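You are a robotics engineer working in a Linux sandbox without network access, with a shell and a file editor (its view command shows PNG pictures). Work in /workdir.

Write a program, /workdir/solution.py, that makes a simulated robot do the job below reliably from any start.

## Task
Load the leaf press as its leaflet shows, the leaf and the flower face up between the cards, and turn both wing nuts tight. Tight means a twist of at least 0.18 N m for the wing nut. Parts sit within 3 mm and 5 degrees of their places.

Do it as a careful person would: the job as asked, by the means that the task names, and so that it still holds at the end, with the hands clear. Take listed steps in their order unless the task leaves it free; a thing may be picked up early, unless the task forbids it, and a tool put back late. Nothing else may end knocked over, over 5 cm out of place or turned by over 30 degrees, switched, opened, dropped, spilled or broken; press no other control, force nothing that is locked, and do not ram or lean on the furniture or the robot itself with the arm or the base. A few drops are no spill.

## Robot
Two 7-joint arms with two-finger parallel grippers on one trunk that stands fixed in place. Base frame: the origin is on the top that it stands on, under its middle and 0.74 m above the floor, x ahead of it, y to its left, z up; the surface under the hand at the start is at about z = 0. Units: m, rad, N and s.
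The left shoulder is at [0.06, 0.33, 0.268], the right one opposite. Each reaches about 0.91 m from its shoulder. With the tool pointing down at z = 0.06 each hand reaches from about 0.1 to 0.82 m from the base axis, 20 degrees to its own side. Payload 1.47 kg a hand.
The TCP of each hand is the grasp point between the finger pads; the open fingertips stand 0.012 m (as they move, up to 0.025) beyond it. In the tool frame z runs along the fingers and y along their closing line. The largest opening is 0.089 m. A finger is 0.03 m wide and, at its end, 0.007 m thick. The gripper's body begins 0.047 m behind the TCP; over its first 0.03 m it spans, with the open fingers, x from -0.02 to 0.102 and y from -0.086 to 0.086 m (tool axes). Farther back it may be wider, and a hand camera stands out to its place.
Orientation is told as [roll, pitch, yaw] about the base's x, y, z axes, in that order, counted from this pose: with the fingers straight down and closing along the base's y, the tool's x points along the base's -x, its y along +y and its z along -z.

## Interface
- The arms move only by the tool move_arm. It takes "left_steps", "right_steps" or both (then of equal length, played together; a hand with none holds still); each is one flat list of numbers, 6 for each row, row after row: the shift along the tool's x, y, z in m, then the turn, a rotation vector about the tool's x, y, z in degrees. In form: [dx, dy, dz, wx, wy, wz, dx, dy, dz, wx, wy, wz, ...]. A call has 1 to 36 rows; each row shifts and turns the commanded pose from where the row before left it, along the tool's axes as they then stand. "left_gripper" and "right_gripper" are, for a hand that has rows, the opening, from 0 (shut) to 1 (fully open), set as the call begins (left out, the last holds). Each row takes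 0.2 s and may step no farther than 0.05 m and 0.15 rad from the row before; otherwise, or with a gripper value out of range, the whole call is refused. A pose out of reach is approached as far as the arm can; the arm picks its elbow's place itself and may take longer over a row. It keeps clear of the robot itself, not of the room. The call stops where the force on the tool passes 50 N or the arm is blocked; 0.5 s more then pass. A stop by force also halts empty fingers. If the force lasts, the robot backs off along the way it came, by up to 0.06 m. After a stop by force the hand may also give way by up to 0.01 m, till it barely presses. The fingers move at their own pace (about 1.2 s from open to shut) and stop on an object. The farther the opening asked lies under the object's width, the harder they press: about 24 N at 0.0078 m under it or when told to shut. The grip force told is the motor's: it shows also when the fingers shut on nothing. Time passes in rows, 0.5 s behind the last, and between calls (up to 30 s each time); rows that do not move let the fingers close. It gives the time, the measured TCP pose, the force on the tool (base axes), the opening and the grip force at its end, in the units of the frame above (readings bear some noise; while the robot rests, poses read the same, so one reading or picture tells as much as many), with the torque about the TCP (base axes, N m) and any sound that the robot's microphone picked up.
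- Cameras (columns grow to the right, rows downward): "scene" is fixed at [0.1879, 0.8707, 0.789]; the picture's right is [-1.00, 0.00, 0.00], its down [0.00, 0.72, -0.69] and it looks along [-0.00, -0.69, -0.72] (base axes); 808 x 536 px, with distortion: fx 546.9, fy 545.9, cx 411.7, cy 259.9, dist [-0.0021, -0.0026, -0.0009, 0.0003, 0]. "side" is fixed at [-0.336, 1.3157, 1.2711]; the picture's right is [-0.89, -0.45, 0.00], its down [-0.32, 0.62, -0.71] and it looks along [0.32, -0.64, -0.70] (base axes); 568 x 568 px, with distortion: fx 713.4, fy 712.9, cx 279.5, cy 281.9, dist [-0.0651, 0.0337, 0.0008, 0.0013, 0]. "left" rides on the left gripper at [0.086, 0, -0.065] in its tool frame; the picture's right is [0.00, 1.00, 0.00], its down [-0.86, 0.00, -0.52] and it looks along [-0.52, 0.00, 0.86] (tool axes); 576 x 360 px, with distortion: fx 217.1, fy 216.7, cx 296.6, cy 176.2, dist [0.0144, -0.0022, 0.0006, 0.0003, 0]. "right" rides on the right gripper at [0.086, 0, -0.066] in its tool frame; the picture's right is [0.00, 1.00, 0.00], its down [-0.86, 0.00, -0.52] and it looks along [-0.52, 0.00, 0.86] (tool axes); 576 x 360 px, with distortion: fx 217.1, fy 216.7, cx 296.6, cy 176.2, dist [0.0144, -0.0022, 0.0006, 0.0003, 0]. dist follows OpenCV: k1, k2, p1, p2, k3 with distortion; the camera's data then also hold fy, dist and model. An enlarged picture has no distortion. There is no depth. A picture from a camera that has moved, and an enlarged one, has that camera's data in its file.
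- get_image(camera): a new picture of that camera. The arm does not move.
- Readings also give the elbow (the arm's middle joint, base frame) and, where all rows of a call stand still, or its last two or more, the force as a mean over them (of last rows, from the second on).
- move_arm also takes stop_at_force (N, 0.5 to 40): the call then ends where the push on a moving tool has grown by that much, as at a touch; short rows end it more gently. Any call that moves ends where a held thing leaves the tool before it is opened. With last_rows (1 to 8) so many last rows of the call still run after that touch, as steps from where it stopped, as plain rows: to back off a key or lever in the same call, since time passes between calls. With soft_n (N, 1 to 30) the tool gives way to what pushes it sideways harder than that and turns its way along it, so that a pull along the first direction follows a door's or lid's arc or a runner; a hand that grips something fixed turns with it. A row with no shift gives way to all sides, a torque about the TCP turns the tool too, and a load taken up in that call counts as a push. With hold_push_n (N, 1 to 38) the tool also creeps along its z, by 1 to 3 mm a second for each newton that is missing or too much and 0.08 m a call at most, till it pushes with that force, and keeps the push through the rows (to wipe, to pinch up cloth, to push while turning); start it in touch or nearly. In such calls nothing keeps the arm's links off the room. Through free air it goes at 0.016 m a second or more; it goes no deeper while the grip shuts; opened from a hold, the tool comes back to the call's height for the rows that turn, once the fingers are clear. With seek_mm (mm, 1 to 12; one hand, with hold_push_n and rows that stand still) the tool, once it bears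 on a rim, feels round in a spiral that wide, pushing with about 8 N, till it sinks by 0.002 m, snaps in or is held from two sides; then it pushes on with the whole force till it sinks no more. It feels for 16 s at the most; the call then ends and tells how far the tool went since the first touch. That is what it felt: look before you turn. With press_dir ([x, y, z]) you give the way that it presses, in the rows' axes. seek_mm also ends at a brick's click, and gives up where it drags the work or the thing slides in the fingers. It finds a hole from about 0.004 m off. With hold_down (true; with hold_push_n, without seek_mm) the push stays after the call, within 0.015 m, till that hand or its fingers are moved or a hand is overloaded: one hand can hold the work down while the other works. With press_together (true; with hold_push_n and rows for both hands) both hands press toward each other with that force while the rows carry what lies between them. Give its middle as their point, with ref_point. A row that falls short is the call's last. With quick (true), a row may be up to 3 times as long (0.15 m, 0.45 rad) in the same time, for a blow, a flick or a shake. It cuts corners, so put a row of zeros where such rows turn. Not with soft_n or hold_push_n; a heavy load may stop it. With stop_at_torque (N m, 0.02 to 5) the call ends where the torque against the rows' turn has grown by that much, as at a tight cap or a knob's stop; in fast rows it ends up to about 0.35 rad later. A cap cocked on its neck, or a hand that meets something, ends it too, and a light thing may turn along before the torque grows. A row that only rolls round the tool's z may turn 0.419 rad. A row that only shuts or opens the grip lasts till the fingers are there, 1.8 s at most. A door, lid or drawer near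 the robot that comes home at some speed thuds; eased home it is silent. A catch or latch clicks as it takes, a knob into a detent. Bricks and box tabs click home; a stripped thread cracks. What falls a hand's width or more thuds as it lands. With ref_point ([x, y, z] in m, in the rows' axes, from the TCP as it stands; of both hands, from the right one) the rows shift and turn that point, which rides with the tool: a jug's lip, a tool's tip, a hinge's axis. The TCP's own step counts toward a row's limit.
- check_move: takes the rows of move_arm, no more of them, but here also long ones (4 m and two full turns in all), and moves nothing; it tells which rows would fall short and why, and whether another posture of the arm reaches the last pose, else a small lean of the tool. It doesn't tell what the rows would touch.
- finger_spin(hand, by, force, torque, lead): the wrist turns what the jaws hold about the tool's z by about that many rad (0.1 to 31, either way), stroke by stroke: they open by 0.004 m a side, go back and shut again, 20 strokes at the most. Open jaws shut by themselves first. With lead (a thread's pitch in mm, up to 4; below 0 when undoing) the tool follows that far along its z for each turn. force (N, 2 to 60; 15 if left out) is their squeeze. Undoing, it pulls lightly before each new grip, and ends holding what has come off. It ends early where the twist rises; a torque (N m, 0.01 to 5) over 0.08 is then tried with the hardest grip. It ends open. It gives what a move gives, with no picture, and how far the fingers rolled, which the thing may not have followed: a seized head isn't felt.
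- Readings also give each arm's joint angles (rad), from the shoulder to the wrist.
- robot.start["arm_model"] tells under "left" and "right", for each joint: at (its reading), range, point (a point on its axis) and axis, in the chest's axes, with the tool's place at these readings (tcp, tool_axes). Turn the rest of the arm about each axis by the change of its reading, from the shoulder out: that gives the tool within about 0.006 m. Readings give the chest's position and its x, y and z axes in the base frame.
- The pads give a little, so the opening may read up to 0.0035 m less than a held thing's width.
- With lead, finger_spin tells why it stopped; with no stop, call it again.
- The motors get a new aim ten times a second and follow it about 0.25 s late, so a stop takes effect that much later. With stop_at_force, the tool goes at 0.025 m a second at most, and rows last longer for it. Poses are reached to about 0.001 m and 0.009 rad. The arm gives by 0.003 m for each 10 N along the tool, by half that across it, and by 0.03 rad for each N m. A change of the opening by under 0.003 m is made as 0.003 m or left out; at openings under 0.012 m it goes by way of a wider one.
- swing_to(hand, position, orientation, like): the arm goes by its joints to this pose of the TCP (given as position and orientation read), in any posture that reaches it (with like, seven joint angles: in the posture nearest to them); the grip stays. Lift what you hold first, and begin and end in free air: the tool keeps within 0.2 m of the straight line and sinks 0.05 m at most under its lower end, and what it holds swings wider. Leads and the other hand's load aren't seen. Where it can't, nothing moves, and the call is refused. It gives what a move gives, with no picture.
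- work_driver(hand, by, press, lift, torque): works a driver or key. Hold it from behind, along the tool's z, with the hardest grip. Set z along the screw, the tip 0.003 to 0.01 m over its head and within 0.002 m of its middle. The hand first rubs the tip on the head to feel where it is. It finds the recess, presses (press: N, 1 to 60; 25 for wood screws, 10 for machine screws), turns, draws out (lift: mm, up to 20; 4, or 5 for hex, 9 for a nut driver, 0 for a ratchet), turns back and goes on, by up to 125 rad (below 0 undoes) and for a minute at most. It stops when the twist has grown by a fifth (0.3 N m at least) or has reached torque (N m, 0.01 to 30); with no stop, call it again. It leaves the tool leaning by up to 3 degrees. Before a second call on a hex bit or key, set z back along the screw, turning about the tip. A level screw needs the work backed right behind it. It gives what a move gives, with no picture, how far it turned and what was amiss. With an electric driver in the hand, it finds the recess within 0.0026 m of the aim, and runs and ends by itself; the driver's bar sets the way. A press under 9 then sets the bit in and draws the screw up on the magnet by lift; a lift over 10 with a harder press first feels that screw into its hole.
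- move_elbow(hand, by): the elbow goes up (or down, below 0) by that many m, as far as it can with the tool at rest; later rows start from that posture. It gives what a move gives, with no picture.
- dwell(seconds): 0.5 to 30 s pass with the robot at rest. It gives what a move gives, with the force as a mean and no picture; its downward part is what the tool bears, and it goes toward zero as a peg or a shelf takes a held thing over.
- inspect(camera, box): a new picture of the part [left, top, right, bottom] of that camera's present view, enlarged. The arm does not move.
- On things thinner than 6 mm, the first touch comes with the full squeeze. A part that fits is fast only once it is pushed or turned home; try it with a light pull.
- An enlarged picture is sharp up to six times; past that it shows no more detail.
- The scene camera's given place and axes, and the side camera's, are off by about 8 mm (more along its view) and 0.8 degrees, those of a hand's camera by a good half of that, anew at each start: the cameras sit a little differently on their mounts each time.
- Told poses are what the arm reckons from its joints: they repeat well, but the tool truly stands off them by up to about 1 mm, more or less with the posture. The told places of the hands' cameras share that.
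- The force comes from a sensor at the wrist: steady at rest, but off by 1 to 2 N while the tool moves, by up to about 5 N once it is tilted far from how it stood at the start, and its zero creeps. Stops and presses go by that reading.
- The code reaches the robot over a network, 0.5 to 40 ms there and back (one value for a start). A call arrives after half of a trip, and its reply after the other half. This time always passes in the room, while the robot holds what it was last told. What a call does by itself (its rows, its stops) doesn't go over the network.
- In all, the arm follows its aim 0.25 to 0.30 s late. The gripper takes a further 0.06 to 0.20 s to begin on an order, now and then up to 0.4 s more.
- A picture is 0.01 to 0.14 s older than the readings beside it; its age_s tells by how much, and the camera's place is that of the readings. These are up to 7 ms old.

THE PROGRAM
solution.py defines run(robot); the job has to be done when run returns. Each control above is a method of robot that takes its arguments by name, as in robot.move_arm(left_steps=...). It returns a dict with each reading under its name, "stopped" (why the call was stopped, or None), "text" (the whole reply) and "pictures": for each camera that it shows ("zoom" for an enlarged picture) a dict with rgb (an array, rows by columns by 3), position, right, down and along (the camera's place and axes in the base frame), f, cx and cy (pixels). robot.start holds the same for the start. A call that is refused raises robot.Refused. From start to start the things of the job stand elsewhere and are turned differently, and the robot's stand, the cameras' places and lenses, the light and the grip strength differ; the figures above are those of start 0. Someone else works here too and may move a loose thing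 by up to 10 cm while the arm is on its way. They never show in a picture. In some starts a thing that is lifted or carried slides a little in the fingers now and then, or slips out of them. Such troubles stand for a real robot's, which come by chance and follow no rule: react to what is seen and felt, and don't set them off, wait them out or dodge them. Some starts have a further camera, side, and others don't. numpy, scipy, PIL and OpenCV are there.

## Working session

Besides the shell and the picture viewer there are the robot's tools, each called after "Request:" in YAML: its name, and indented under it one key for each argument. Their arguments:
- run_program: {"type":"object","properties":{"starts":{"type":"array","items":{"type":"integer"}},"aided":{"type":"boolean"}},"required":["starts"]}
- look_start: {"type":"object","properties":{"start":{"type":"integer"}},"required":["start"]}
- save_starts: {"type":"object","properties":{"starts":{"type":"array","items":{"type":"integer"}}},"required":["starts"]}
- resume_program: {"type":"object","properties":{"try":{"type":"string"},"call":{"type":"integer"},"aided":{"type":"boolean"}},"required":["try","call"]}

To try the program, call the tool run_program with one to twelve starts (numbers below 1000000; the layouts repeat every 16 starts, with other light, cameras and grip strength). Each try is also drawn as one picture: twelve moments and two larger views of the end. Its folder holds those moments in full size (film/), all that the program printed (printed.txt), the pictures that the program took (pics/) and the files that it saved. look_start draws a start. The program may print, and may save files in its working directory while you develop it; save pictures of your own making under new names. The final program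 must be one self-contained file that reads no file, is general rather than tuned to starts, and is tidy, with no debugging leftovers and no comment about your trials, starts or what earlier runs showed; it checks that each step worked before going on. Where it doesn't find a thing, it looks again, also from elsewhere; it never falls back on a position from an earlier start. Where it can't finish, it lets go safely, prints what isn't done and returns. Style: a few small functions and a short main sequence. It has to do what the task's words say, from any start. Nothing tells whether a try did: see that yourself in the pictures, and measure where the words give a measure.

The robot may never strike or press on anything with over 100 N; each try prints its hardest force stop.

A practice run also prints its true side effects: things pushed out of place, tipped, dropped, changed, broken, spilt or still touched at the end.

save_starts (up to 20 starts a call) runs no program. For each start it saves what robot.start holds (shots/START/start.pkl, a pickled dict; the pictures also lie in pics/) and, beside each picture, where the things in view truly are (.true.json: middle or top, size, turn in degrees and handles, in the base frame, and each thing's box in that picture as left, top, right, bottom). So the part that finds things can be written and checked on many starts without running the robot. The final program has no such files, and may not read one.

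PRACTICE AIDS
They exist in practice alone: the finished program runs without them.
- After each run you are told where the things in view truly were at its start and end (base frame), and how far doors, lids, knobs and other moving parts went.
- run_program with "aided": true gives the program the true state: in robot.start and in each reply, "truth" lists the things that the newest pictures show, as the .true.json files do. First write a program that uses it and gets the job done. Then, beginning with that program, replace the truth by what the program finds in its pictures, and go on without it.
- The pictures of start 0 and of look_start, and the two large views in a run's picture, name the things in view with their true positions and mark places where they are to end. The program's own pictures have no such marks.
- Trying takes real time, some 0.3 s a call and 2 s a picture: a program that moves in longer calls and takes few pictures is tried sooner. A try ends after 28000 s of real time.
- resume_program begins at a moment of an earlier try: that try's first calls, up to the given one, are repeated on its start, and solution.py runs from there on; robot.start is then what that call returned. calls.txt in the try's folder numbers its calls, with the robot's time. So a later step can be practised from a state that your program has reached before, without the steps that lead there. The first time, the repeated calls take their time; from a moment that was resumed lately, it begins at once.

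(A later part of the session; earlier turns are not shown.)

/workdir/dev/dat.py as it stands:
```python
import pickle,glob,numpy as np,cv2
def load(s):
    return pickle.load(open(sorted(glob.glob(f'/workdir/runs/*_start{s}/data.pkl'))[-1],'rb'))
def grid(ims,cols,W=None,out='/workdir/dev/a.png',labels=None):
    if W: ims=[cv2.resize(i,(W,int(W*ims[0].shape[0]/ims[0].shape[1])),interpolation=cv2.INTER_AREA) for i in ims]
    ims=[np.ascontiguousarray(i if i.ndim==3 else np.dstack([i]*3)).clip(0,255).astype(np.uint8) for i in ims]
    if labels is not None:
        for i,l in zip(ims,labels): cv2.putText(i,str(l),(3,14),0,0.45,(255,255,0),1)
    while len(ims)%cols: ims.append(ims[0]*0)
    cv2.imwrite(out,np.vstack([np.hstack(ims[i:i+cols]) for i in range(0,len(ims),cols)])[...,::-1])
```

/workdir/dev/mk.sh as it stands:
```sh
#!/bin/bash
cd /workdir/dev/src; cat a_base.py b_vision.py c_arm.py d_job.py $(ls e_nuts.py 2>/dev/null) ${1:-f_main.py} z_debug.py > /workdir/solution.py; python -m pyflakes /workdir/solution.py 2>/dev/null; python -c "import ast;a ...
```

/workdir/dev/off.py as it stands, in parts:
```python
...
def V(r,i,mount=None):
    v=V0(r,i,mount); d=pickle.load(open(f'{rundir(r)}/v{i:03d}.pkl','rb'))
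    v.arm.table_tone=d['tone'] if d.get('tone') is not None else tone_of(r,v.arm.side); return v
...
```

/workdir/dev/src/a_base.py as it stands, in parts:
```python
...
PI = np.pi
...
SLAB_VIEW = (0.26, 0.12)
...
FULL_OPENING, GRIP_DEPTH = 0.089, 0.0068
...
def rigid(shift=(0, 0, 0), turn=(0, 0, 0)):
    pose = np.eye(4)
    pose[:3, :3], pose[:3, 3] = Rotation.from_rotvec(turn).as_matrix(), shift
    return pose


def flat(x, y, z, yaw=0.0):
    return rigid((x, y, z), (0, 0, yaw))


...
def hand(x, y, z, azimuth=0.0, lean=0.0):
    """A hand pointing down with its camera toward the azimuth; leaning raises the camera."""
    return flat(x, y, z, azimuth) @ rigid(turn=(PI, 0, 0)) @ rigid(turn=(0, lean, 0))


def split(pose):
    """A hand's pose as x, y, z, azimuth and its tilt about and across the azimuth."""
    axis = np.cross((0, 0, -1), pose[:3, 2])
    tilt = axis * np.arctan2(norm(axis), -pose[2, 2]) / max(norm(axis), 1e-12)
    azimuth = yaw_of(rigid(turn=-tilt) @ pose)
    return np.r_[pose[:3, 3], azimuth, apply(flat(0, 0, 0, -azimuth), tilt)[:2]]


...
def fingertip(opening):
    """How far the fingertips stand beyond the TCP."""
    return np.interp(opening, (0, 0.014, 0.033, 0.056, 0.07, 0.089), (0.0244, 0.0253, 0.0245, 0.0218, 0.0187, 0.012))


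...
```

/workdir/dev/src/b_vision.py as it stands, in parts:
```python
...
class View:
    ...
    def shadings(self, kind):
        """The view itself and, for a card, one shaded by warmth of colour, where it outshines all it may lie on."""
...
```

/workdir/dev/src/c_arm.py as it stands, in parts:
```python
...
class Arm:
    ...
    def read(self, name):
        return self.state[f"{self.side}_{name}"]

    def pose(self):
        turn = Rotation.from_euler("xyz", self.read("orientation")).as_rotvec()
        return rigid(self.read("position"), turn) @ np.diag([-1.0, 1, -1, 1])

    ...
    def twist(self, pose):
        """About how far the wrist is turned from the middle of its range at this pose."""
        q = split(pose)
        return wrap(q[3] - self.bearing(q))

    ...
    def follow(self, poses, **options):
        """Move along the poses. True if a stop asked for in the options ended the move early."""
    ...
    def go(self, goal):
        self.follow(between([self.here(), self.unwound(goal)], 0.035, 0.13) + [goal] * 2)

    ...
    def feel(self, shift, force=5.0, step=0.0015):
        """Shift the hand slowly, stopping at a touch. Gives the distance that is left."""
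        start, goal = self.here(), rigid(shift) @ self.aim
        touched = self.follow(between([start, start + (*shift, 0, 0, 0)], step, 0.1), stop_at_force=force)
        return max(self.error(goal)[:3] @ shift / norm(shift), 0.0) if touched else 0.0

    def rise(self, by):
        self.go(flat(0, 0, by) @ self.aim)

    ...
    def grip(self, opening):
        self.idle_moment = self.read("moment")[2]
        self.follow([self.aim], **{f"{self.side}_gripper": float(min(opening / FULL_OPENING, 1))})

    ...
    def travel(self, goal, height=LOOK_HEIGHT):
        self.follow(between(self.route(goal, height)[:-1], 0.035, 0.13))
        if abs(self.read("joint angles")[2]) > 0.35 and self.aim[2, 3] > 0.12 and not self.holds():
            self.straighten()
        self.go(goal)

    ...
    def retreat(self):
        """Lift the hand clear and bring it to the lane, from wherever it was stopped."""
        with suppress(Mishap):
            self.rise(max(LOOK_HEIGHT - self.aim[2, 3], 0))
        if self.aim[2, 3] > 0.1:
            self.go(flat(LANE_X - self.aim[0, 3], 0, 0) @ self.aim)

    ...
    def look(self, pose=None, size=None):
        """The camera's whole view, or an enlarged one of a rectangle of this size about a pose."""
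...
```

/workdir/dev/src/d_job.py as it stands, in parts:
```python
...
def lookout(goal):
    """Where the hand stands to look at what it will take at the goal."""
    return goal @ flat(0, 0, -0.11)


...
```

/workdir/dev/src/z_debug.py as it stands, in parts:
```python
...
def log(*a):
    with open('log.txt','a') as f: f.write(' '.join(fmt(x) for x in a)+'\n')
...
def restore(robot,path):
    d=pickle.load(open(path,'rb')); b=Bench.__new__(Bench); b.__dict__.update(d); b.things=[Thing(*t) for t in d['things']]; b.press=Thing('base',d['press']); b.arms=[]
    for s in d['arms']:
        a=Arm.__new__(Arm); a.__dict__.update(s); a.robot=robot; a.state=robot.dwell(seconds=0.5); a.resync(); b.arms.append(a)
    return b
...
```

```bash
cd /workdir; cat > dev/dl.sh <<'E'
#!/bin/bash
d=$(ls -d /workdir/runs/*_start$1 | tail -1); awk '/^pic/{p=$2;next} /^(lying|nut|survey)/{printf "p%s ",p} {print}' $d/log.txt | grep -vE '^(stud|hole|mount|press|choose (check|look)|stroke|  step|in hand|lowered| \*.*(as much as was asked|elb [0-9.]+  \[\]))' | sed -E 's/ +/ /g; s/stopped short: stopped in row [0-9]+ \([a-z]+ hand\)//; s/; the commanded pose.*//' | cut -c1-${C:-150}
E
chmod +x dev/dl.sh; dev/dl.sh 69 | head -120
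```

```text
p17 survey card 0.93(337,-330,165) card 0.91(270,105,3) card 0.91(267,190,3) leaf 0.95(315,-415,-15) flower 0.94(275,18,3) board 0.93(302,332,81) nut 
DONE finding the parts 131.5 163.4
DONE making room 131.5 163.4
choose take layer 1 right 0.01379 [ 0.3375 -0.3301 0.032 -0.2618 -0. 0. ]
action load_slab
p20 lying card 1 [ 0.3388 -0.3312 0.0183] 164.6 [ 0.0096 -0. ]
took 0.056 16.4 0 0 [0.4 -0.3 0.9]
DROPPED 202.6 [ 0.1928 -0.1669 0.0863 -0.3696 -0. -0.004 ]
MISHAP L1 test drop
p26 survey card 0.91(267,190,3) card 0.91(270,104,3) card 0.74(280,-149,158) leaf 0.95(315,-414,-15) flower 0.95(275,17,3) board 0.92(302,330,81) nut 
p27 lying card 0.9306 [ 0.2779 -0.149 0.0174] 158.8 [-0.3221 20.2282]
choose take layer 1 left 0.01899 [ 0.252 -0.1327 0.0327 -0.3708 -0.3608 -0.0057]
action restage
choose shift the card right 0.02599 [ 0.252 -0.1327 0.0327 -0.3708 -0.3608 -0.0057]
p28 lying card 0.8864 [ 0.2803 -0.1472 0.0209] 159 [-1.0668 17.5583]
took 0.0499 0.4 0 0 [0.4 0.9 3.2]
MISHAP L1 the fingers did not close on the part
p34 survey card 0.91(267,191,3) card 0.89(270,105,3) card 0.77(277,-147,156) leaf 0.95(317,-415,-15) flower 0.95(275,19,3) board 0.92(302,330,81) nut 
p35 lying card 0.9722 [ 0.2784 -0.1476 0.0184] 157.9 [-0.5116 21.2436]
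choose take layer 1 left 0.01896 [ 0.2528 -0.1306 0.0333 2.7533 0.3798 0.0091]
action restage
choose shift the card left 0.02485 [ 0.2528 -0.1306 0.0333 -0.3883 -0.3798 -0.0091]
p36 lying card 0.8222 [ 0.2809 -0.1449 0.0212] 158.2 [-1.5265 23.2431]
took 0.0499 0.1 0.00551 0.006657 [-0.9 -0.5 0]
MISHAP L1 the fingers did not close on the part
p42 survey card 0.91(270,105,3) card 0.91(267,193,3) card 0.72(280,-149,156) leaf 0.95(317,-414,-15) flower 0.94(275,20,3) board 0.92(302,330,81) nut 
p43 lying card 0.9583 [ 0.2776 -0.1467 0.017 ] 158.5 [-0.0983 23.0736]
choose take layer 1 right 0.01588 [ 0.2524 -0.1287 0.0338 -0.3762 -0.4145 -0.0018]
action restage
choose shift the card right 0.02252 [ 0.2524 -0.1287 0.0338 2.7654 0.4145 0.0018]
p44 lying card 0.9821 [ 0.2779 -0.1472 0.0144] 158.4 [-0.1618 23.5172]
took 0.0499 0.5 0.005847 0.006657 [0.5 1.3 1.3]
MISHAP L1 the fingers did not close on the part
p50 survey card 0.92(267,191,3) card 0.90(270,105,3) card 0.75(280,-152,-24) leaf 0.95(317,-415,-15) flower 0.95(275,17,3) board 0.92(302,330,81) nut 
p51 lying card 0.9444 [ 0.277 -0.1485 0.0145] -21.1 [ -0.2734 -23.7947]
choose take layer 1 right 0.06618 [ 0.277 -0.1485 0.0389 -0.3683 -0. -0. ]
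action drag_slab
dragged [ 0.2942 -0.105 0.0246 -0.3686 -0.002 0. ] [-1.1 -2 4.6]
p52 lying card 0.8661 [ 0.2802 -0.1429 0.0192] -21.04 [ 1.9689 -20.1678]
choose take layer 1 right 0.02049 [ 0.2538 -0.1266 0.0332 2.7682 0.3598 0.0351]
action restage
choose shift the card right 0.02804 [ 0.2538 -0.1266 0.0332 -0.3734 -0.3598 -0.0351]
p53 lying card 0.8889 [ 0.2813 -0.1416 0.0198] -20.99 [ 1.2728 -20.7164]
took 0.0499 1.1 0.004879 0.006657 [0.4 2 3]
MISHAP L1 the fingers did not close on the part
p59 survey card 0.91(267,190,3) card 0.90(270,105,3) card 0.78(280,-144,158) leaf 0.95(317,-414,-15) flower 0.94(275,19,3) board 0.93(302,330,-99) nut
p60 lying card 0.9722 [ 0.2789 -0.144 0.0174] 159 [ 0.4342 20.4472]
choose take layer 1 left 0.02063 [ 0.253 -0.1279 0.0329 -0.3646 -0.3649 0.0077]
action restage
choose shift the card left 0.03037 [ 0.253 -0.1279 0.0329 -0.3646 -0.3649 0.0077]
p61 lying card 0.8889 [ 0.2814 -0.1422 0.0205] 159.1 [-1.8224 19.8779]
took 0.0496 0.1 0.003779 0.006657 [-1.3 0 0.1]
MISHAP L1 the fingers did not close on the part
p67 survey card 0.91(267,192,3) card 0.90(270,104,3) card 0.73(282,-150,-24) leaf 0.95(315,-415,-15) flower 0.94(275,17,3) board 0.93(302,330,81) nut 
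p68 lying card 0.9722 [ 0.279 -0.1455 0.0145] -21.72 [ 0.2436 -20.9298]
choose take layer 1 left 0.02352 [ 0.2537 -0.1277 0.0328 2.7617 0.3739 0.0044]
action restage
choose shift the card right 0.02994 [ 0.2537 -0.1277 0.0328 2.7617 0.3739 0.0044]
p69 lying card 0.9821 [ 0.2793 -0.146 0.0135] -21.34 [ 0.177 -20.5644]
MISHAP L1 the fingers came down on something
p75 survey card 0.91(267,192,3) card 0.90(270,104,3) card 0.84(252,-92,158) leaf 0.96(315,-414,-15) flower 0.95(275,17,3) board 0.91(300,330,-99) nut 
p76 lying card 1 [ 0.2483 -0.0876 0.0042] 157.4 [-0.1775 -0. ]
choose take layer 1 left 0.01662 [ 0.2483 -0.0876 0.0218 -0.394 0. -0.0031]
action load_slab
p79 lying card 1 [ 0.2479 -0.0877 0.0041] 157.5 [-0.0804 0. ]
took 0.056 16.4 0.004736 0.006657 [-0.7 0.2 2.3]
check card 0.8839 [ 0.2784 -0.5413 0.7697]
DONE L1 1061 1005
choose take layer 2 right 0.00876 [ 0.315 -0.415 0.032 -0.2618 -0. 0. ]
action load_slab
p85 lying leaf 0.7
MISHAP L2 the leaf is not where it was
p91 survey leaf 0.95(317,-415,-15) card 0.91(267,190,3) card 0.90(272,105,3) flower 0.94(275,17,3) board 0.93(302,330,-99) nut 0.00(349,-222,0) nut 0.
choose take layer 2 right 0.00998 [ 0.3465 -0.4235 0.032 -0.2618 -0. 0. ]
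action restage
choose shift the leaf right 0.003495 [ 0.3175 -0.4157 0.032 -0.2618 -0. 0. ]
p92 lying leaf 1 [ 0.3161 -0.4143 0.0173] -15.45 [ 0.2607 -0. ]
took 0.056 17 0 0 [-0.5 -0.6 0.6]
choose take layer 2 right 0.006717 [ 0.3375 -0.3301 0.032 -0.2618 -0. 0. ]
action load_slab
p95 lying leaf 1 [ 0.3367 -0.3299 0.0175] -15.11 [ 0.1455 -0. ]
took 0.056 16.6 0 0 [0.1 -0.6 0.9]
 * 1235 right [ 0.1923 -0.1672 0.048 -0.3806 0.002 0.005 ] [-0.5 -1 1.3] elb 0.5351 stopped in row 23 (right hand): the held thing left the tool
MISHAP L2 the right arm : the held thing left the tool
p102 survey leaf 0.94(187,-169,-21) card 0.91(267,189,3) card 0.91(270,104,3) flower 0.94(275,18,3) board 0.92(302,330,81) nut 0.00(351,-222,0) nut 0.
check leaf 1 [0.0109 1.1865 0.8348]
DONE L2 1280 1322
choose take layer 3 right 0.02479 [ 0.27 0.1048 0.032 0.0524 -0. 0. ]
action load_slab
p107 lying card 1 [0.2707 0.1042 0.018 ] 2.204 [0.0912 0. ]
took 0.056 16.9 0 0 [-0.2 -0.6 1.1]
DROPPED 1349 [ 0.2893 -0.1669 0.0862 -0.3716 0.002 -0.002 ]
MISHAP L3 test drop
p113 survey card 0.91(267,192,3) card 0.84(290,-54,171) flower 0.92(275,17,0) board 0.91(300,330,-99) nut 0.00(348,-224,0) nut 0.00(411,-131,0) base 0
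p114 lying card 0.9554 [ 0.2896 -0.0519 0.013 ] 170.8 [ 2.0344 -10.5925]
choose take layer 3 right 0.02405 [ 0.2897 -0.0549 0.0284 -0.164 0.186 0.0357]
action load_slab
p117 lying card 0.9286 [ 0.2894 -0.0519 0.0133] 170.7 [ 2.2199 -10.5219]
took 0.056 16.1 0.004161 0.006657 [-0.3 -1 1.3]
check card 0.8929 [0.5775 0.0504 0.8371]
DONE L3 1396 1483
choose take layer 4 right 0.006744 [ 0.275 0.0175 0.032 0. -0. 0. ]
action load_slab
p123 lying flower 1 [0.2736 0.0198 0.0173] 2.81 [0.0473 0. ]
took 0.056 16.8 0 0 [-0.2 -0.7 0.6]
DROPPED 1511 [ 0.1924 -0.1677 0.0866 -0.3766 0. 0. ]
MISHAP L4 test drop
p129 survey flower 0.93(282,-139,-36) card 0.91(267,191,3) board 0.92(302,331,-99) nut 0.00(352,-230,0) nut 0.00(411,-133,0) base 0.00(187,-167,-21)
p130 lying flower 1 [ 0.2828 -0.1391 0.0167] -35.82 [ 0.0562 -28.5785]
choose take layer 4 left 0.06312 [ 0.2828 -0.1391 0.0411 -0.6251 -0. -0. ]
action drag_slab
dragged [ 0.3097 -0.1036 0.0249 -0.6266 -0.004 -0.002 ] [-2.8 -0.6 4.5]
p131 lying flower 1 [ 0.2828 -0.1397 0.0169] -35.6 [ 0.3835 -27.6345]
choose take layer 4 left 0.06792 [ 0.2828 -0.1397 0.0413 -0.6213 -0. -0. ]
action drag_slab
dragged [ 0.2761 -0.0955 0.0248 -0.6256 0. -0.002 ] [-0.9 0.6 1.5]
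p132 lying flower 0.7
MISHAP L4 the flower is not where it was
p138 survey flower 0.93(282,-140,-36) card 0.91(267,190,3) board 0.92(302,330,81) nut 0.00(351,-226,0) nut 0.00(411,-134,0) base 0.00(187,-167,-24)
p139 lying flower 1 [ 0.283 -0.1402 0.0141] -34.61 [ -0.2743 -24.2371]
```

```bash
cd /workdir; C=130 dev/dl.sh 70 | sed -n '/DROPPED/,$p' | grep -v survey| head -40; echo; C=130 dev/dl.sh 65 | sed -n '/DROPPED/,$p' | grep -vE 'survey|^check|test drop' | head -100
```

```text
DROPPED 202.8 [ 0.2325 0.0612 0.0862 0.1026 -0.007 0.005 ]
MISHAP L1 test drop
p26 lying card 0.9444 [0.2907 0.0181 0.0149] 6.366 [ 0.0877 23.1182]
choose take layer 1 right 0.06535 [ 0.2907 0.0181 0.0393 0.1111 -0. 0. ]
action drag_slab
dragged [ 0.2962 -0.0265 0.0243 0.1116 0.002 0. ] [-0.7 2.3 3.7]
p27 lying card 0.9375 [0.2909 0.0153 0.0142] 6.378 [ 0.2501 22.2797]
choose take layer 1 left 0.0677 [ 0.2909 0.0153 0.0386 0.1113 -0. -0. ]
action drag_slab
dragged [ 0.2969 -0.0296 0.0239 0.1136 0.002 0.002 ] [-0.4 3.3 5.3]
p28 lying card 0.9286 [0.2901 0.0146 0.0134] 6.689 [-0.27 21.0834]
choose take layer 1 left 0.06675 [ 0.2901 0.0146 0.0378 0.1167 -0. -0. ]
action drag_slab
dragged [ 0.2958 -0.0311 0.0238 0.1206 0.002 0.002 ] [-0.5 3.6 5.8]
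p29 lying card 0.8333 [ 0.2919 -0.0015 0.0307] 6.729 [-2.2117 48.7157]
choose take layer 1 left 0.04861 [ 0.2919 -0.0015 0.0551 -3.0242 -0. -0. ]
action drag_slab
MISHAP L1 the fingertip did not meet the card
p36 lying card 0.9722 [0.2915 0.0105 0.0169] 6.525 [ 0.6457 19.4926]
choose take layer 1 right 0.01629 [ 0.2919 0.0049 0.0325 0.1159 0.3471 -0.0115]
action restage
choose shift the card right 0.02327 [ 0.2919 0.0049 0.0325 0.1159 0.3471 -0.0115]
p37 lying card 0.9018 [0.2912 0.0089 0.0183] 6.15 [ 1.784 19.0393]
took 0.05 0.2 0.003915 0.006657 [1.7 -0.6 1.5]
MISHAP L1 the fingers did not close on the part
p44 lying card 0.9583 [0.2914 0.0108 0.0158] 6.94 [ 0.0199 18.7961]
choose take layer 1 left 0.0171 [ 0.2921 0.0053 0.032 0.1212 0.3342 -0.0004]
action restage
choose shift the card left 0.02291 [ 0.2921 0.0053 0.032 0.1212 0.3342 -0.0004]
p45 lying card 0.8839 [0.2903 0.0115 0.0126] 6.891 [-0.1336 19.1174]
MISHAP L1 the fingers came down on something
p52 lying card 0.8661 [ 0.2636 -0.0009 0.0168] 6.562 [ -0.6436 -11.5858]
choose take layer 1 right 0.0742 [ 0.2634 0.0022 0.0315 0.1157 -0.2036 0.0113]
action load_slab
p55 lying card 0.9583 [0.2706 0.0002 0.0121] 6.404 [-0.782 -0. ]
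p56 lying card 1 [ 0.2633 -0.0022 0.0035] 6.669 [0.0454 0. ]
MISHAP L1 the fingers came down on something
p63 lying card 0.8839 [ 0.2633 -0.001 0.0164] 6.887 [-0.4751 -9.5798]
choose take layer 1 left 0.07081 [ 0.2631 0.0015 0.0312 0.1209 -0.168 0.0083]
action load_slab

DROPPED 201.8 [ 0.258 -0.0861 0.0857 1.6076 -0.005 -0.002 ]
p27 lying card 1 [ 0.2871 -0.1133 0.0109] -102 [ 0.0534 14.9196]
choose take layer 1 right 0.01816 [ 0.282 -0.1122 0.03 1.3606 -0.2634 0.0009]
action load_slab
p30 lying card 0.9911 [ 0.2873 -0.1134 0.011 ] -102.1 [ 0.1196 14.9169]
 * 311.6 right [ 0.2818 -0.1124 0.0306 1.3579 -0.258 0.002 ] [0.4 0.2 -0.3] elb 0.5639 stopped in row 1 (right hand): the held thi
MISHAP L1 the right arm : the held thing left the tool
p37 lying card 1 [ 0.2949 -0.1131 0.0114] -100.2 [-1.7758 8.9521]
choose take layer 1 left 0.01221 [ 0.2923 -0.1132 0.0274 -1.7515 0.1569 0.0311]
action load_slab
p40 lying card 1 [ 0.2944 -0.1134 0.0114] -100.3 [-1.7196 9.0686]
took 0.0559 18.4 0.004322 0.006657 [0.4 0.4 -0.3]
DONE L1 454.7 397.4
choose take layer 2 right 0.01353 [ 0.2743 -0.3792 0.032 -0.2094 -0. 0. ]
action restage
choose shift the leaf right 0.02144 [ 0.2743 -0.3792 0.032 -0.2094 -0. 0. ]
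p44 lying leaf 1 [ 0.2449 -0.374 0.017 ] -12.65 [ 0.0906 -0. ]
took 0.0559 18.1 0 0 [-0.1 0 -0.4]
DROPPED 494.1 [ 0.2938 -0.297 0.0854 -0.2036 -0.009 0.007 ]
choose take layer 2 right 0.009736 [ 0.2475 -0.3753 0.032 -0.2094 -0. 0. ]
action load_slab
p53 lying leaf 1 [ 0.2452 -0.3747 0.0172] -10.68 [ 0.2484 -0. ]
took 0.0559 18.5 0 0 [0.5 -0.5 -0.4]
DONE L2 641 628
choose take layer 3 left 0.01716 [ 0.2875 0.2421 0.032 0. -0. 0. ]
action load_slab
p59 lying card 1 [0.2869 0.2442 0.0182] 0.5876 [-0.0446 -0. ]
took 0.0559 18.7 0 0 [0.7 0.1 -0.1]
DROPPED 670.4 [ 0.2904 -0.0856 0.0856 -1.5286 -0.001 0.005 ]
p66 lying card 0.8056 [ 0.2892 -0.009 0.0485] -66.43 [ -0.4838 -32.9206]
choose take layer 3 left 0.0629 [ 0.2892 -0.009 0.0729 -1.1594 -0. 0. ]
action drag_slab
MISHAP L3 the fingertip did not meet the card
p73 lying card 0.8482 [ 0.2853 -0.0098 0.0179] -65.79 [-5.2805 9.7726]
choose take layer 3 left 0.008324 [ 0.2958 -0.0394 0.0299 -1.1563 0.1717 0.0927]
action restage
choose shift the card left 0.02165 [ 0.2958 -0.0394 0.0299 -1.1563 0.1717 0.0927]
p74 lying card 0.8929 [ 0.2856 -0.0089 0.0188] -65.98 [-5.6717 10.2873]
took 0.0559 18.3 0.002805 0.006657 [0.3 -0.2 -0.6]
choose take layer 3 left 0.01856 [ 0.2875 0.2423 0.033 0. -0. 0. ]
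action load_slab
p79 lying card 1 [0.2863 0.2431 0.0181] 0.438 [-0.0771 0. ]
took 0.0564 18.1 0 0 [0.4 -0.2 -0.6]
DONE L3 940.3 836.8
choose take layer 4 left 0.0107 [ 0.2875 0.0701 0.032 0. -0. 0. ]
action load_slab
p85 lying flower 1 [0.2869 0.0722 0.0169] 0.5147 [ 0.1094 -0. ]
took 0.0559 18.2 0 0 [-0.4 0.4 2]
DROPPED 973.4 [ 0.1944 -0.0859 0.0855 -1.5166 -0. 0.004 ]
p92 lying flower 1 [ 0.2846 -0.0856 0.003 ] -84.27 [-0.0293 0. ]
choose take layer 4 right 0.02427 [ 0.2876 -0.1155 0.0218 1.6709 -0. -0.0005]
action restage
choose shift the flower left 0.03168 [ 0.2876 -0.1155 0.0218 -1.4707 0. 0.0005]
p93 lying flower 1 [ 0.2846 -0.0849 0.0027] -83.79 [-0.1115 -0. ]
took 0.0559 18.6 0.003529 0.006657 [-0.1 0.1 -0.3]
choose take layer 4 left 0.01639 [ 0.2875 0.0698 0.032 0. -0. 0. ]
action load_slab
p98 lying flower 1 [0.2876 0.0701 0.017 ] 0.7056 [0.0738 0. ]
took 0.0559 18.7 0 0 [0.3 -0.1 -0.5]
DONE L4 1150 1057
choose take layer 5 left 0.003975 [ 0.2875 0.1556 0.032 0. -0. 0. ]
action load_slab
p104 lying card 1 [0.287 0.1583 0.018 ] 0.5471 [-0.067 0. ]
took 0.0559 18.5 0 0 [0.5 0.1 -0.4]
DROPPED 1178 [ 0.2901 -0.0252 0.086 -1.1396 -0.002 0.003 ]
p111 lying card 0.9732 [0.2903 0.0435 0.0179] 142.5 [ 5.155 -9.3649]
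choose take layer 5 left 0.003566 [ 0.2898 0.0407 0.0326 -0.6616 0.1644 0.0905]
action load_slab
p114 lying card 0.9821 [0.2907 0.0438 0.0179] 143.1 [ 4.9518 -9.3519]
took 0.0559 18.7 0 0 [0.2 0 -0.5]
DONE L5 1317 1266
p118 lying board 1 [0.2782 0.3915 0.0216] 34.28 [-5.2028 -0.8076]
choose take layer 6 left 0.004484 [ 0.2792 0.3924 0.0366 0.5989 -0.0141 0.0909]
action load_slab
p121 lying board 1 [0.2783 0.3912 0.0218] 34.27 [-5.1658 0.4407]
took 0.0559 18.8 0 0 [0.5 0.2 -0.5]
DROPPED 1363 [ 0.1941 -0.0849 0.0897 -1.5236 -0.005 0. ]
p128 lying board 0.7
MISHAP L6 the board is not where it was
p135 lying board 0.7
MISHAP L6 the board is not where it was
p142 lying board 1 [ 0.2624 -0.086 0.012 ] 90.14 [ 0.0896 -0. ]
choose take layer 6 right 0.08292 [ 0.2624 -0.086 0.0364 1.5733 -0. -0. ]
action drag_slab
dragged [ 0.2637 -0.0382 0.0363 1.5726 -0.005 -0.002 ] [1.3 -1.1 5.1]
p143 lying board 1 [ 0.2635 -0.0401 0.0121] 90.05 [0.0897 0. ]
choose take layer 6 right 0.08133 [ 0.2635 -0.0401 0.0365 1.5717 -0. -0. ]
action drag_slab
dragged [ 0.2637 0.0054 0.0363 1.5686 -0.002 -0. ] [-0.5 -5 6.9]
p144 lying board 1 [0.2639 0.0038 0.012 ] 89.84 [ 0.1811 -0. ]
choose take layer 6 right 0.01342 [ 0.2641 0.0638 0.0272 1.5681 -0. -0.0032]
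action restage
choose shift the board right 0.01234 [ 0.2641 0.0638 0.0272 1.5681 -0. -0.0032]
p145 lying board 1 [0.2641 0.0044 0.0126] 89.89 [ 0.027 -0. ]
MISHAP L6 the fingers came down on something
p152 lying board 0.7
MISHAP L6 the board is not where it was
p159 lying board 1 [0.2638 0.0044 0.0126] -90.21 [-0.1829 0. ]
choose take layer 6 left 0.01702 [ 0.264 0.0644 0.0278 -1.5744 0. 0.0032]
action restage
```

```bash
cd /workdir; C=130 dev/dl.sh 67 | sed -n '/DROPPED/,$p' | grep -vE 'survey|^check|test drop' | head -64; grep -B8 'did not meet' runs/031_start70/log.txt | cut -c1-200; python dev/off.py 031_start69 3 27 85 114 130 132
```

```text
DROPPED 207.9 [ 0.2147 -0.0895 0.0854 1.6546 0. 0.002 ]
p27 lying card 0.7361 [ 0.2812 -0.0893 0.0434] 97.12 [ 1.2906 -45.4333]
choose take layer 1 left 0.06619 [ 0.2812 -0.0893 0.0678 -1.4466 -0. 0. ]
action drag_slab
MISHAP L1 the fingertip did not meet the card
p34 lying card 1 [ 0.2865 -0.0878 0.0126] -83.08 [ 0.1144 18.4034]
choose take layer 1 left 0.07443 [ 0.2801 -0.0885 0.0316 -1.4496 0.327 -0.002 ]
action load_slab
p37 lying card 0.9911 [ 0.2863 -0.0876 0.013 ] -83.08 [ 0.2147 18.593 ]
MISHAP L1 the fingers came down on something
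p44 lying card 0.7
MISHAP L1 the card is not where it was
p51 lying card 0.7778 [ 0.2863 -0.0862 0.0479] -82.41 [ 0.9108 38.1276]
choose take layer 1 left 0.075 [ 0.2863 -0.0862 0.0723 -1.4383 -0. -0. ]
action drag_slab
MISHAP L1 the fingertip did not meet the card
p58 lying card 1 [ 0.286 -0.0871 0.0122] -82.63 [ 0.2518 18.7034]
choose take layer 1 right 0.08385 [ 0.286 -0.0871 0.0366 1.6995 -0. -0. ]
action drag_slab
dragged [ 0.2921 -0.1323 0.0359 1.7056 -0.002 -0.004 ] [-0.6 2.2 4.8]
p59 lying card 1 [ 0.296 -0.1211 0.0107] -84.2 [ 0.5825 16.4588]
choose take layer 1 right 0.08355 [ 0.296 -0.1211 0.0351 1.672 -0. 0. ]
action drag_slab
dragged [ 0.3018 -0.166 0.0359 1.6716 -0.003 -0.004 ] [-0.6 2.6 5.2]
p60 lying card 1 [ 0.2965 -0.1594 0.0041] -80.68 [-0.106 -0. ]
choose take layer 1 right 0.01761 [ 0.3062 -0.2186 0.0218 1.7335 0. -0.0019]
action restage
choose shift the card right 0.031 [ 0.3062 -0.2186 0.0218 -1.4081 -0. 0.0019]
p61 lying card 1 [ 0.2958 -0.1601 0.004 ] -80.6 [-0.1652 -0. ]
took 0.056 17.9 0.004113 0.006657 [1.9 0.3 2.8]
choose take layer 1 left 0.01273 [ 0.2475 0.2451 0.032 0. -0. 0. ]
action load_slab
p66 lying card 1 [0.2477 0.2451 0.0181] -1.083 [0.31 0. ]
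took 0.056 17.9 0 0 [-0.2 -0.1 0.2]
DONE L1 844.9 783.7
choose take layer 2 right 0.02106 [ 0.2925 -0.3648 0.032 0. -0. 0. ]
action load_slab
p72 lying leaf 1 [ 0.2918 -0.3648 0.0174] 0.9497 [0.3352 0. ]
took 0.056 17.5 0 0 [0.4 -0.2 0.4]
DROPPED 896 [ 0.2898 -0.1481 0.0857 -0.9826 0.005 0.002 ]
p79 lying leaf 0.9911 [ 0.2946 -0.1841 0.0226] -34.35 [-0.4506 0. ]
choose take layer 2 right 0.02541 [ 0.2947 -0.1842 0.0376 -0.5995 0. 0.0079]
action restage
choose shift the leaf right 0.03582 [ 0.2947 -0.1842 0.0376 -0.5995 0. 0.0079]
p80 lying leaf 1 [ 0.2946 -0.1843 0.0231] -34.37 [-0.3953 -0. ]
took 0.0563 17.1 0 0 [0.4 -0.2 0]
choose take layer 2 right 0.02058 [ 0.3225 -0.3677 0.032 0. -0. 0. ]
action restage
choose shift the leaf right 0.03892 [ 0.2925 -0.3677 0.032 0. -0. 0. ]
p83 lying leaf 1 [ 0.293 -0.3674 0.0177] 0.2644 [0.1971 0. ]
took 0.056 18.1 0 0 [0.4 -0.5 0.4]
choose take layer 2 left 0.01493 [ 0.2475 0.2448 0.032 0. -0. 0. ]
action load_slab
p88 lying leaf 1 [0.2486 0.2435 0.0175] 0.2012 [0.4517 0. ]
took 0.056 18.3 0 0 [-0.6 -0.4 0.2]
DONE L2 1159 1102
choose take layer 3 right 0.007018 [ 0.29 -0.2804 0.032 0. -0. 0. ]
action load_slab
p94 lying card 1 [ 0.2895 -0.2797 0.0182] 0.184 [ 0.1484 -0. ]
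took 0.056 18 0 0 [0.3 -0.5 0.5]
DROPPED 1213 [ 0.2158 -0.0888 0.086 1.6656 0. 0.003 ]
p101 lying card 0.9583 [ 0.2676 -0.0871 0.0187] 95.92 [ 0.2776 25.1346]
choose take layer 3 right 0.01831 [ 0.2723 -0.0565 0.0347 1.6753 0.4541 -0.005 ]
action restage
action drag_slab
 * 366.6 left [0.2905 0.0139 0.0394 0.1206 0.     0.002 ] [0.1 -0.6 0] elb 0.553 stopped in row 25 (left hand): the force on the tool changed by as much as was asked; the commanded pose now lies on th
dragged [ 0.2958 -0.0311  0.0238  0.1206  0.002   0.002 ] [-0.5 3.6 5.8]
choose look at the card left 0.004269 [ 0.2954 -0.0301  0.145  -3.0248 -0.     -0.    ]
pic 29
lying card 0.8333 [ 0.2919 -0.0015  0.0307] 6.729 [-2.2117 48.7157]
choose take layer 1 left 0.04861 [ 0.2919 -0.0015  0.0551 -3.0242 -0.     -0.    ]
action drag_slab
MISHAP L1 the fingertip did not meet the card
```

View /workdir/dev/a.png

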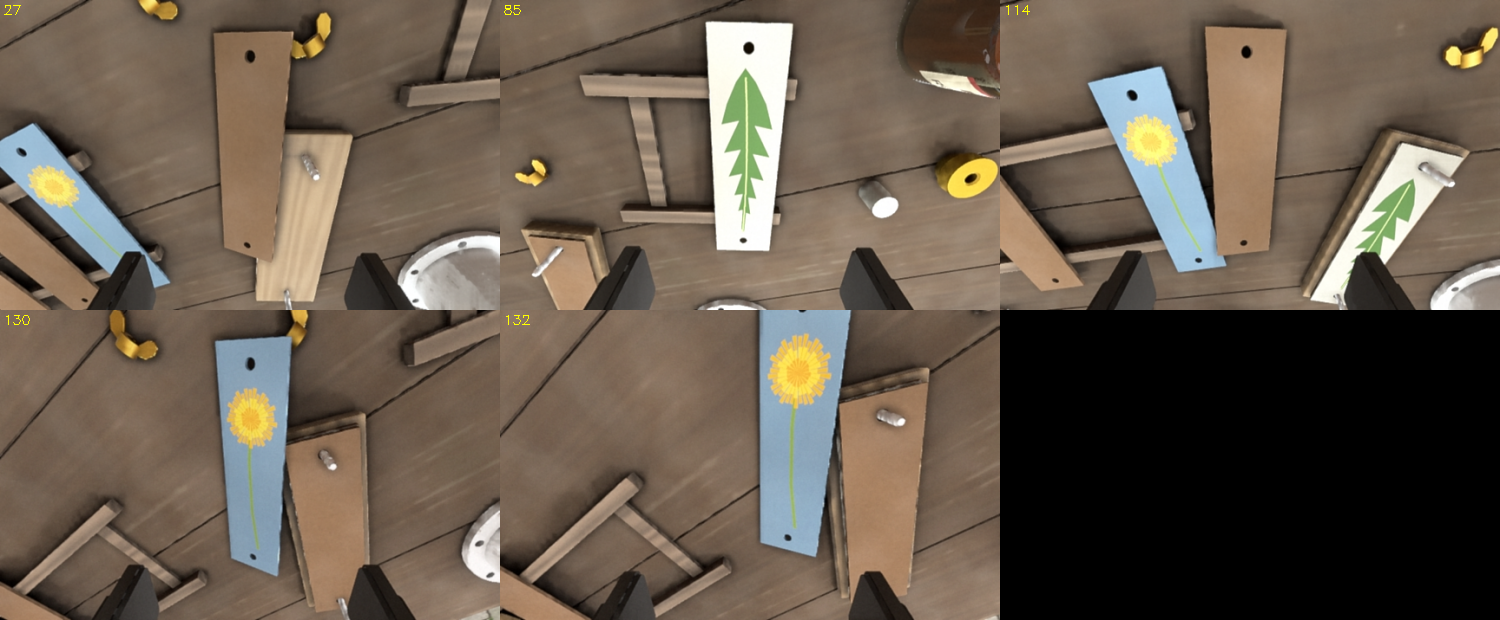

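```bash
cd /workdir/dev; cat > t23.py <<'E'
from off import *
S=[('031_start70',29),('031_start70',52),('031_start70',55),('031_start65',66),('031_start65',73),('031_start65',128),('031_start67',27),('031_start67',44),('031_start67',51)]
ims=[]
for n,i in S:
    v=V(n,i); ims.append(v.rgb)
    if i in (52,27,66): ims.append(list(v.shadings('card'))[1].rgb)
grid(ims,4,380)
E
python t23.py
```

```text
(no output)
```

View /workdir/dev/a.png

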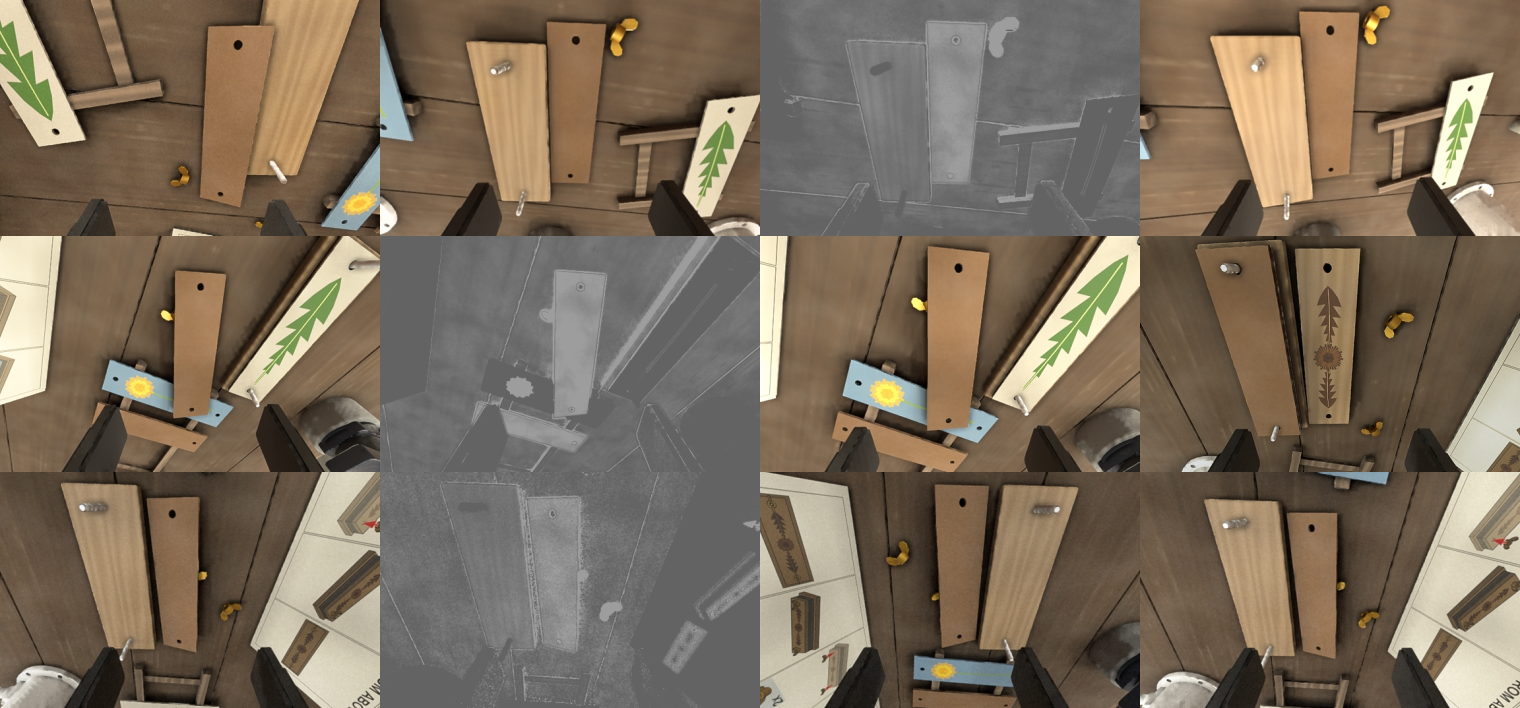

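```bash
cd /workdir; for x in "031_start70 202.8" "031_start69 1511" "030_start53 537.3" "031_start67 1213"; do set -- $x; awk -v t=$2 -v n=$1 '($2+0)>=t-0.6 && !d {print n,$0; d=1}' runs/$1/calls.txt; done; ls runs/031_start70/cp* runs/031_start69/cp* runs/031_start67/cp* | tr '\n' ' '
cat > dev/src/m_t.py <<'E'


CASES = {'031_start70': ('cp_0_0', (0.2907, 0.0181, 0.0145), 6.4, (0, -1)), '031_start69': ('cp_3_0', (0.2828, -0.1391, 0.0167), -35.8, (0, 1)),
         '030_start53': ('cp_4_0', (0.2881, -0.1532, 0.0195), -22.7, (0, 1)), '031_start67': ('cp_2_0', (0.2676, -0.0871, 0.016), 95.9, (1, 0))}
def run(robot):
    name = open('/workdir/dev/case.txt').read().split()[0]
    cp, c, yaw, out = CASES[name]
    bench = restore(robot, f'/workdir/runs/{name}/{cp}.pkl')
    for a in bench.arms: a.aim = a.pose(); a.parked = a.aim[2, 3] > 0.3; a.taken_from = None; a.table_tone = np.array([4.6, 0.4])
    arm = [a for a in bench.arms if not a.parked][0]
    arm.retreat()
    level = flat(*c, np.radians(yaw))
    down = level[:3, 1] * np.sign(level[:2, 1] @ out); along = level[:3, 0]
    touch = min([hand(*(np.array(c) - 0.008 * down + (0, 0, fingertip(0) + 0.005)), np.radians(yaw) + t) for t in (0, PI)], key=lambda p: abs(arm.twist(p)))
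    def show(w):
        arm.travel(lookout(touch)); arm.grip(FULL_OPENING); v = arm.look(level, SLAB_VIEW); arm.follow([arm.aim])
        print(w, [(t['name'][:5], t['centre'], t['yaw']) for t in arm.state['truth'] if norm(np.array(t['centre'][:2]) - c[:2]) < 0.12 and (t['name'] == 'press base' or norm(np.array(t['centre'][:2]) - c[:2]) < 0.06)])
    show('before')
    arm.grip(0); arm.go(flat(0, 0, 0.035) @ touch); arm.feel((0, 0, -0.05), 3)
    start = arm.aim
    arm.follow([start] * 3, hold_push_n=5)
    start = arm.aim
    s = np.linspace(0, 1, 97)[1:]
    path = [rigid(0.05 * u * down + 0.012 * np.arcsin(np.sin(2 * PI * 4 * u)) / (PI / 2) * along) @ start for u in s]
    for i in range(0, 96, 24):
        z = arm.aim[2, 3] - start[2, 3]
        arm.follow([flat(0, 0, z) @ p for p in path[i:i + 24]], hold_push_n=5)
        print(i, split(arm.pose())[:3], arm.read('contact_force'))
    arm.rise(0.07)
    show('after')
E
echo 031_start70 > dev/case.txt; dev/mk.sh m_t.py
```

```text
031_start70 116 202.8 s move_arm
031_start69 863 1510.7 s move_arm
030_start53 347 537.3 s move_arm
031_start67 683 1213.2 s move_arm
runs/031_start67/cp_0_0.pkl runs/031_start67/cp_1_0.pkl runs/031_start67/cp_2_0.pkl runs/031_start69/cp_0_0.pkl runs/031_start69/cp_1_0.pkl runs/031_start69/cp_2_0.pkl runs/031_start69/cp_3_0.pkl runs/031_start70/cp_0_0.pkl 
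```

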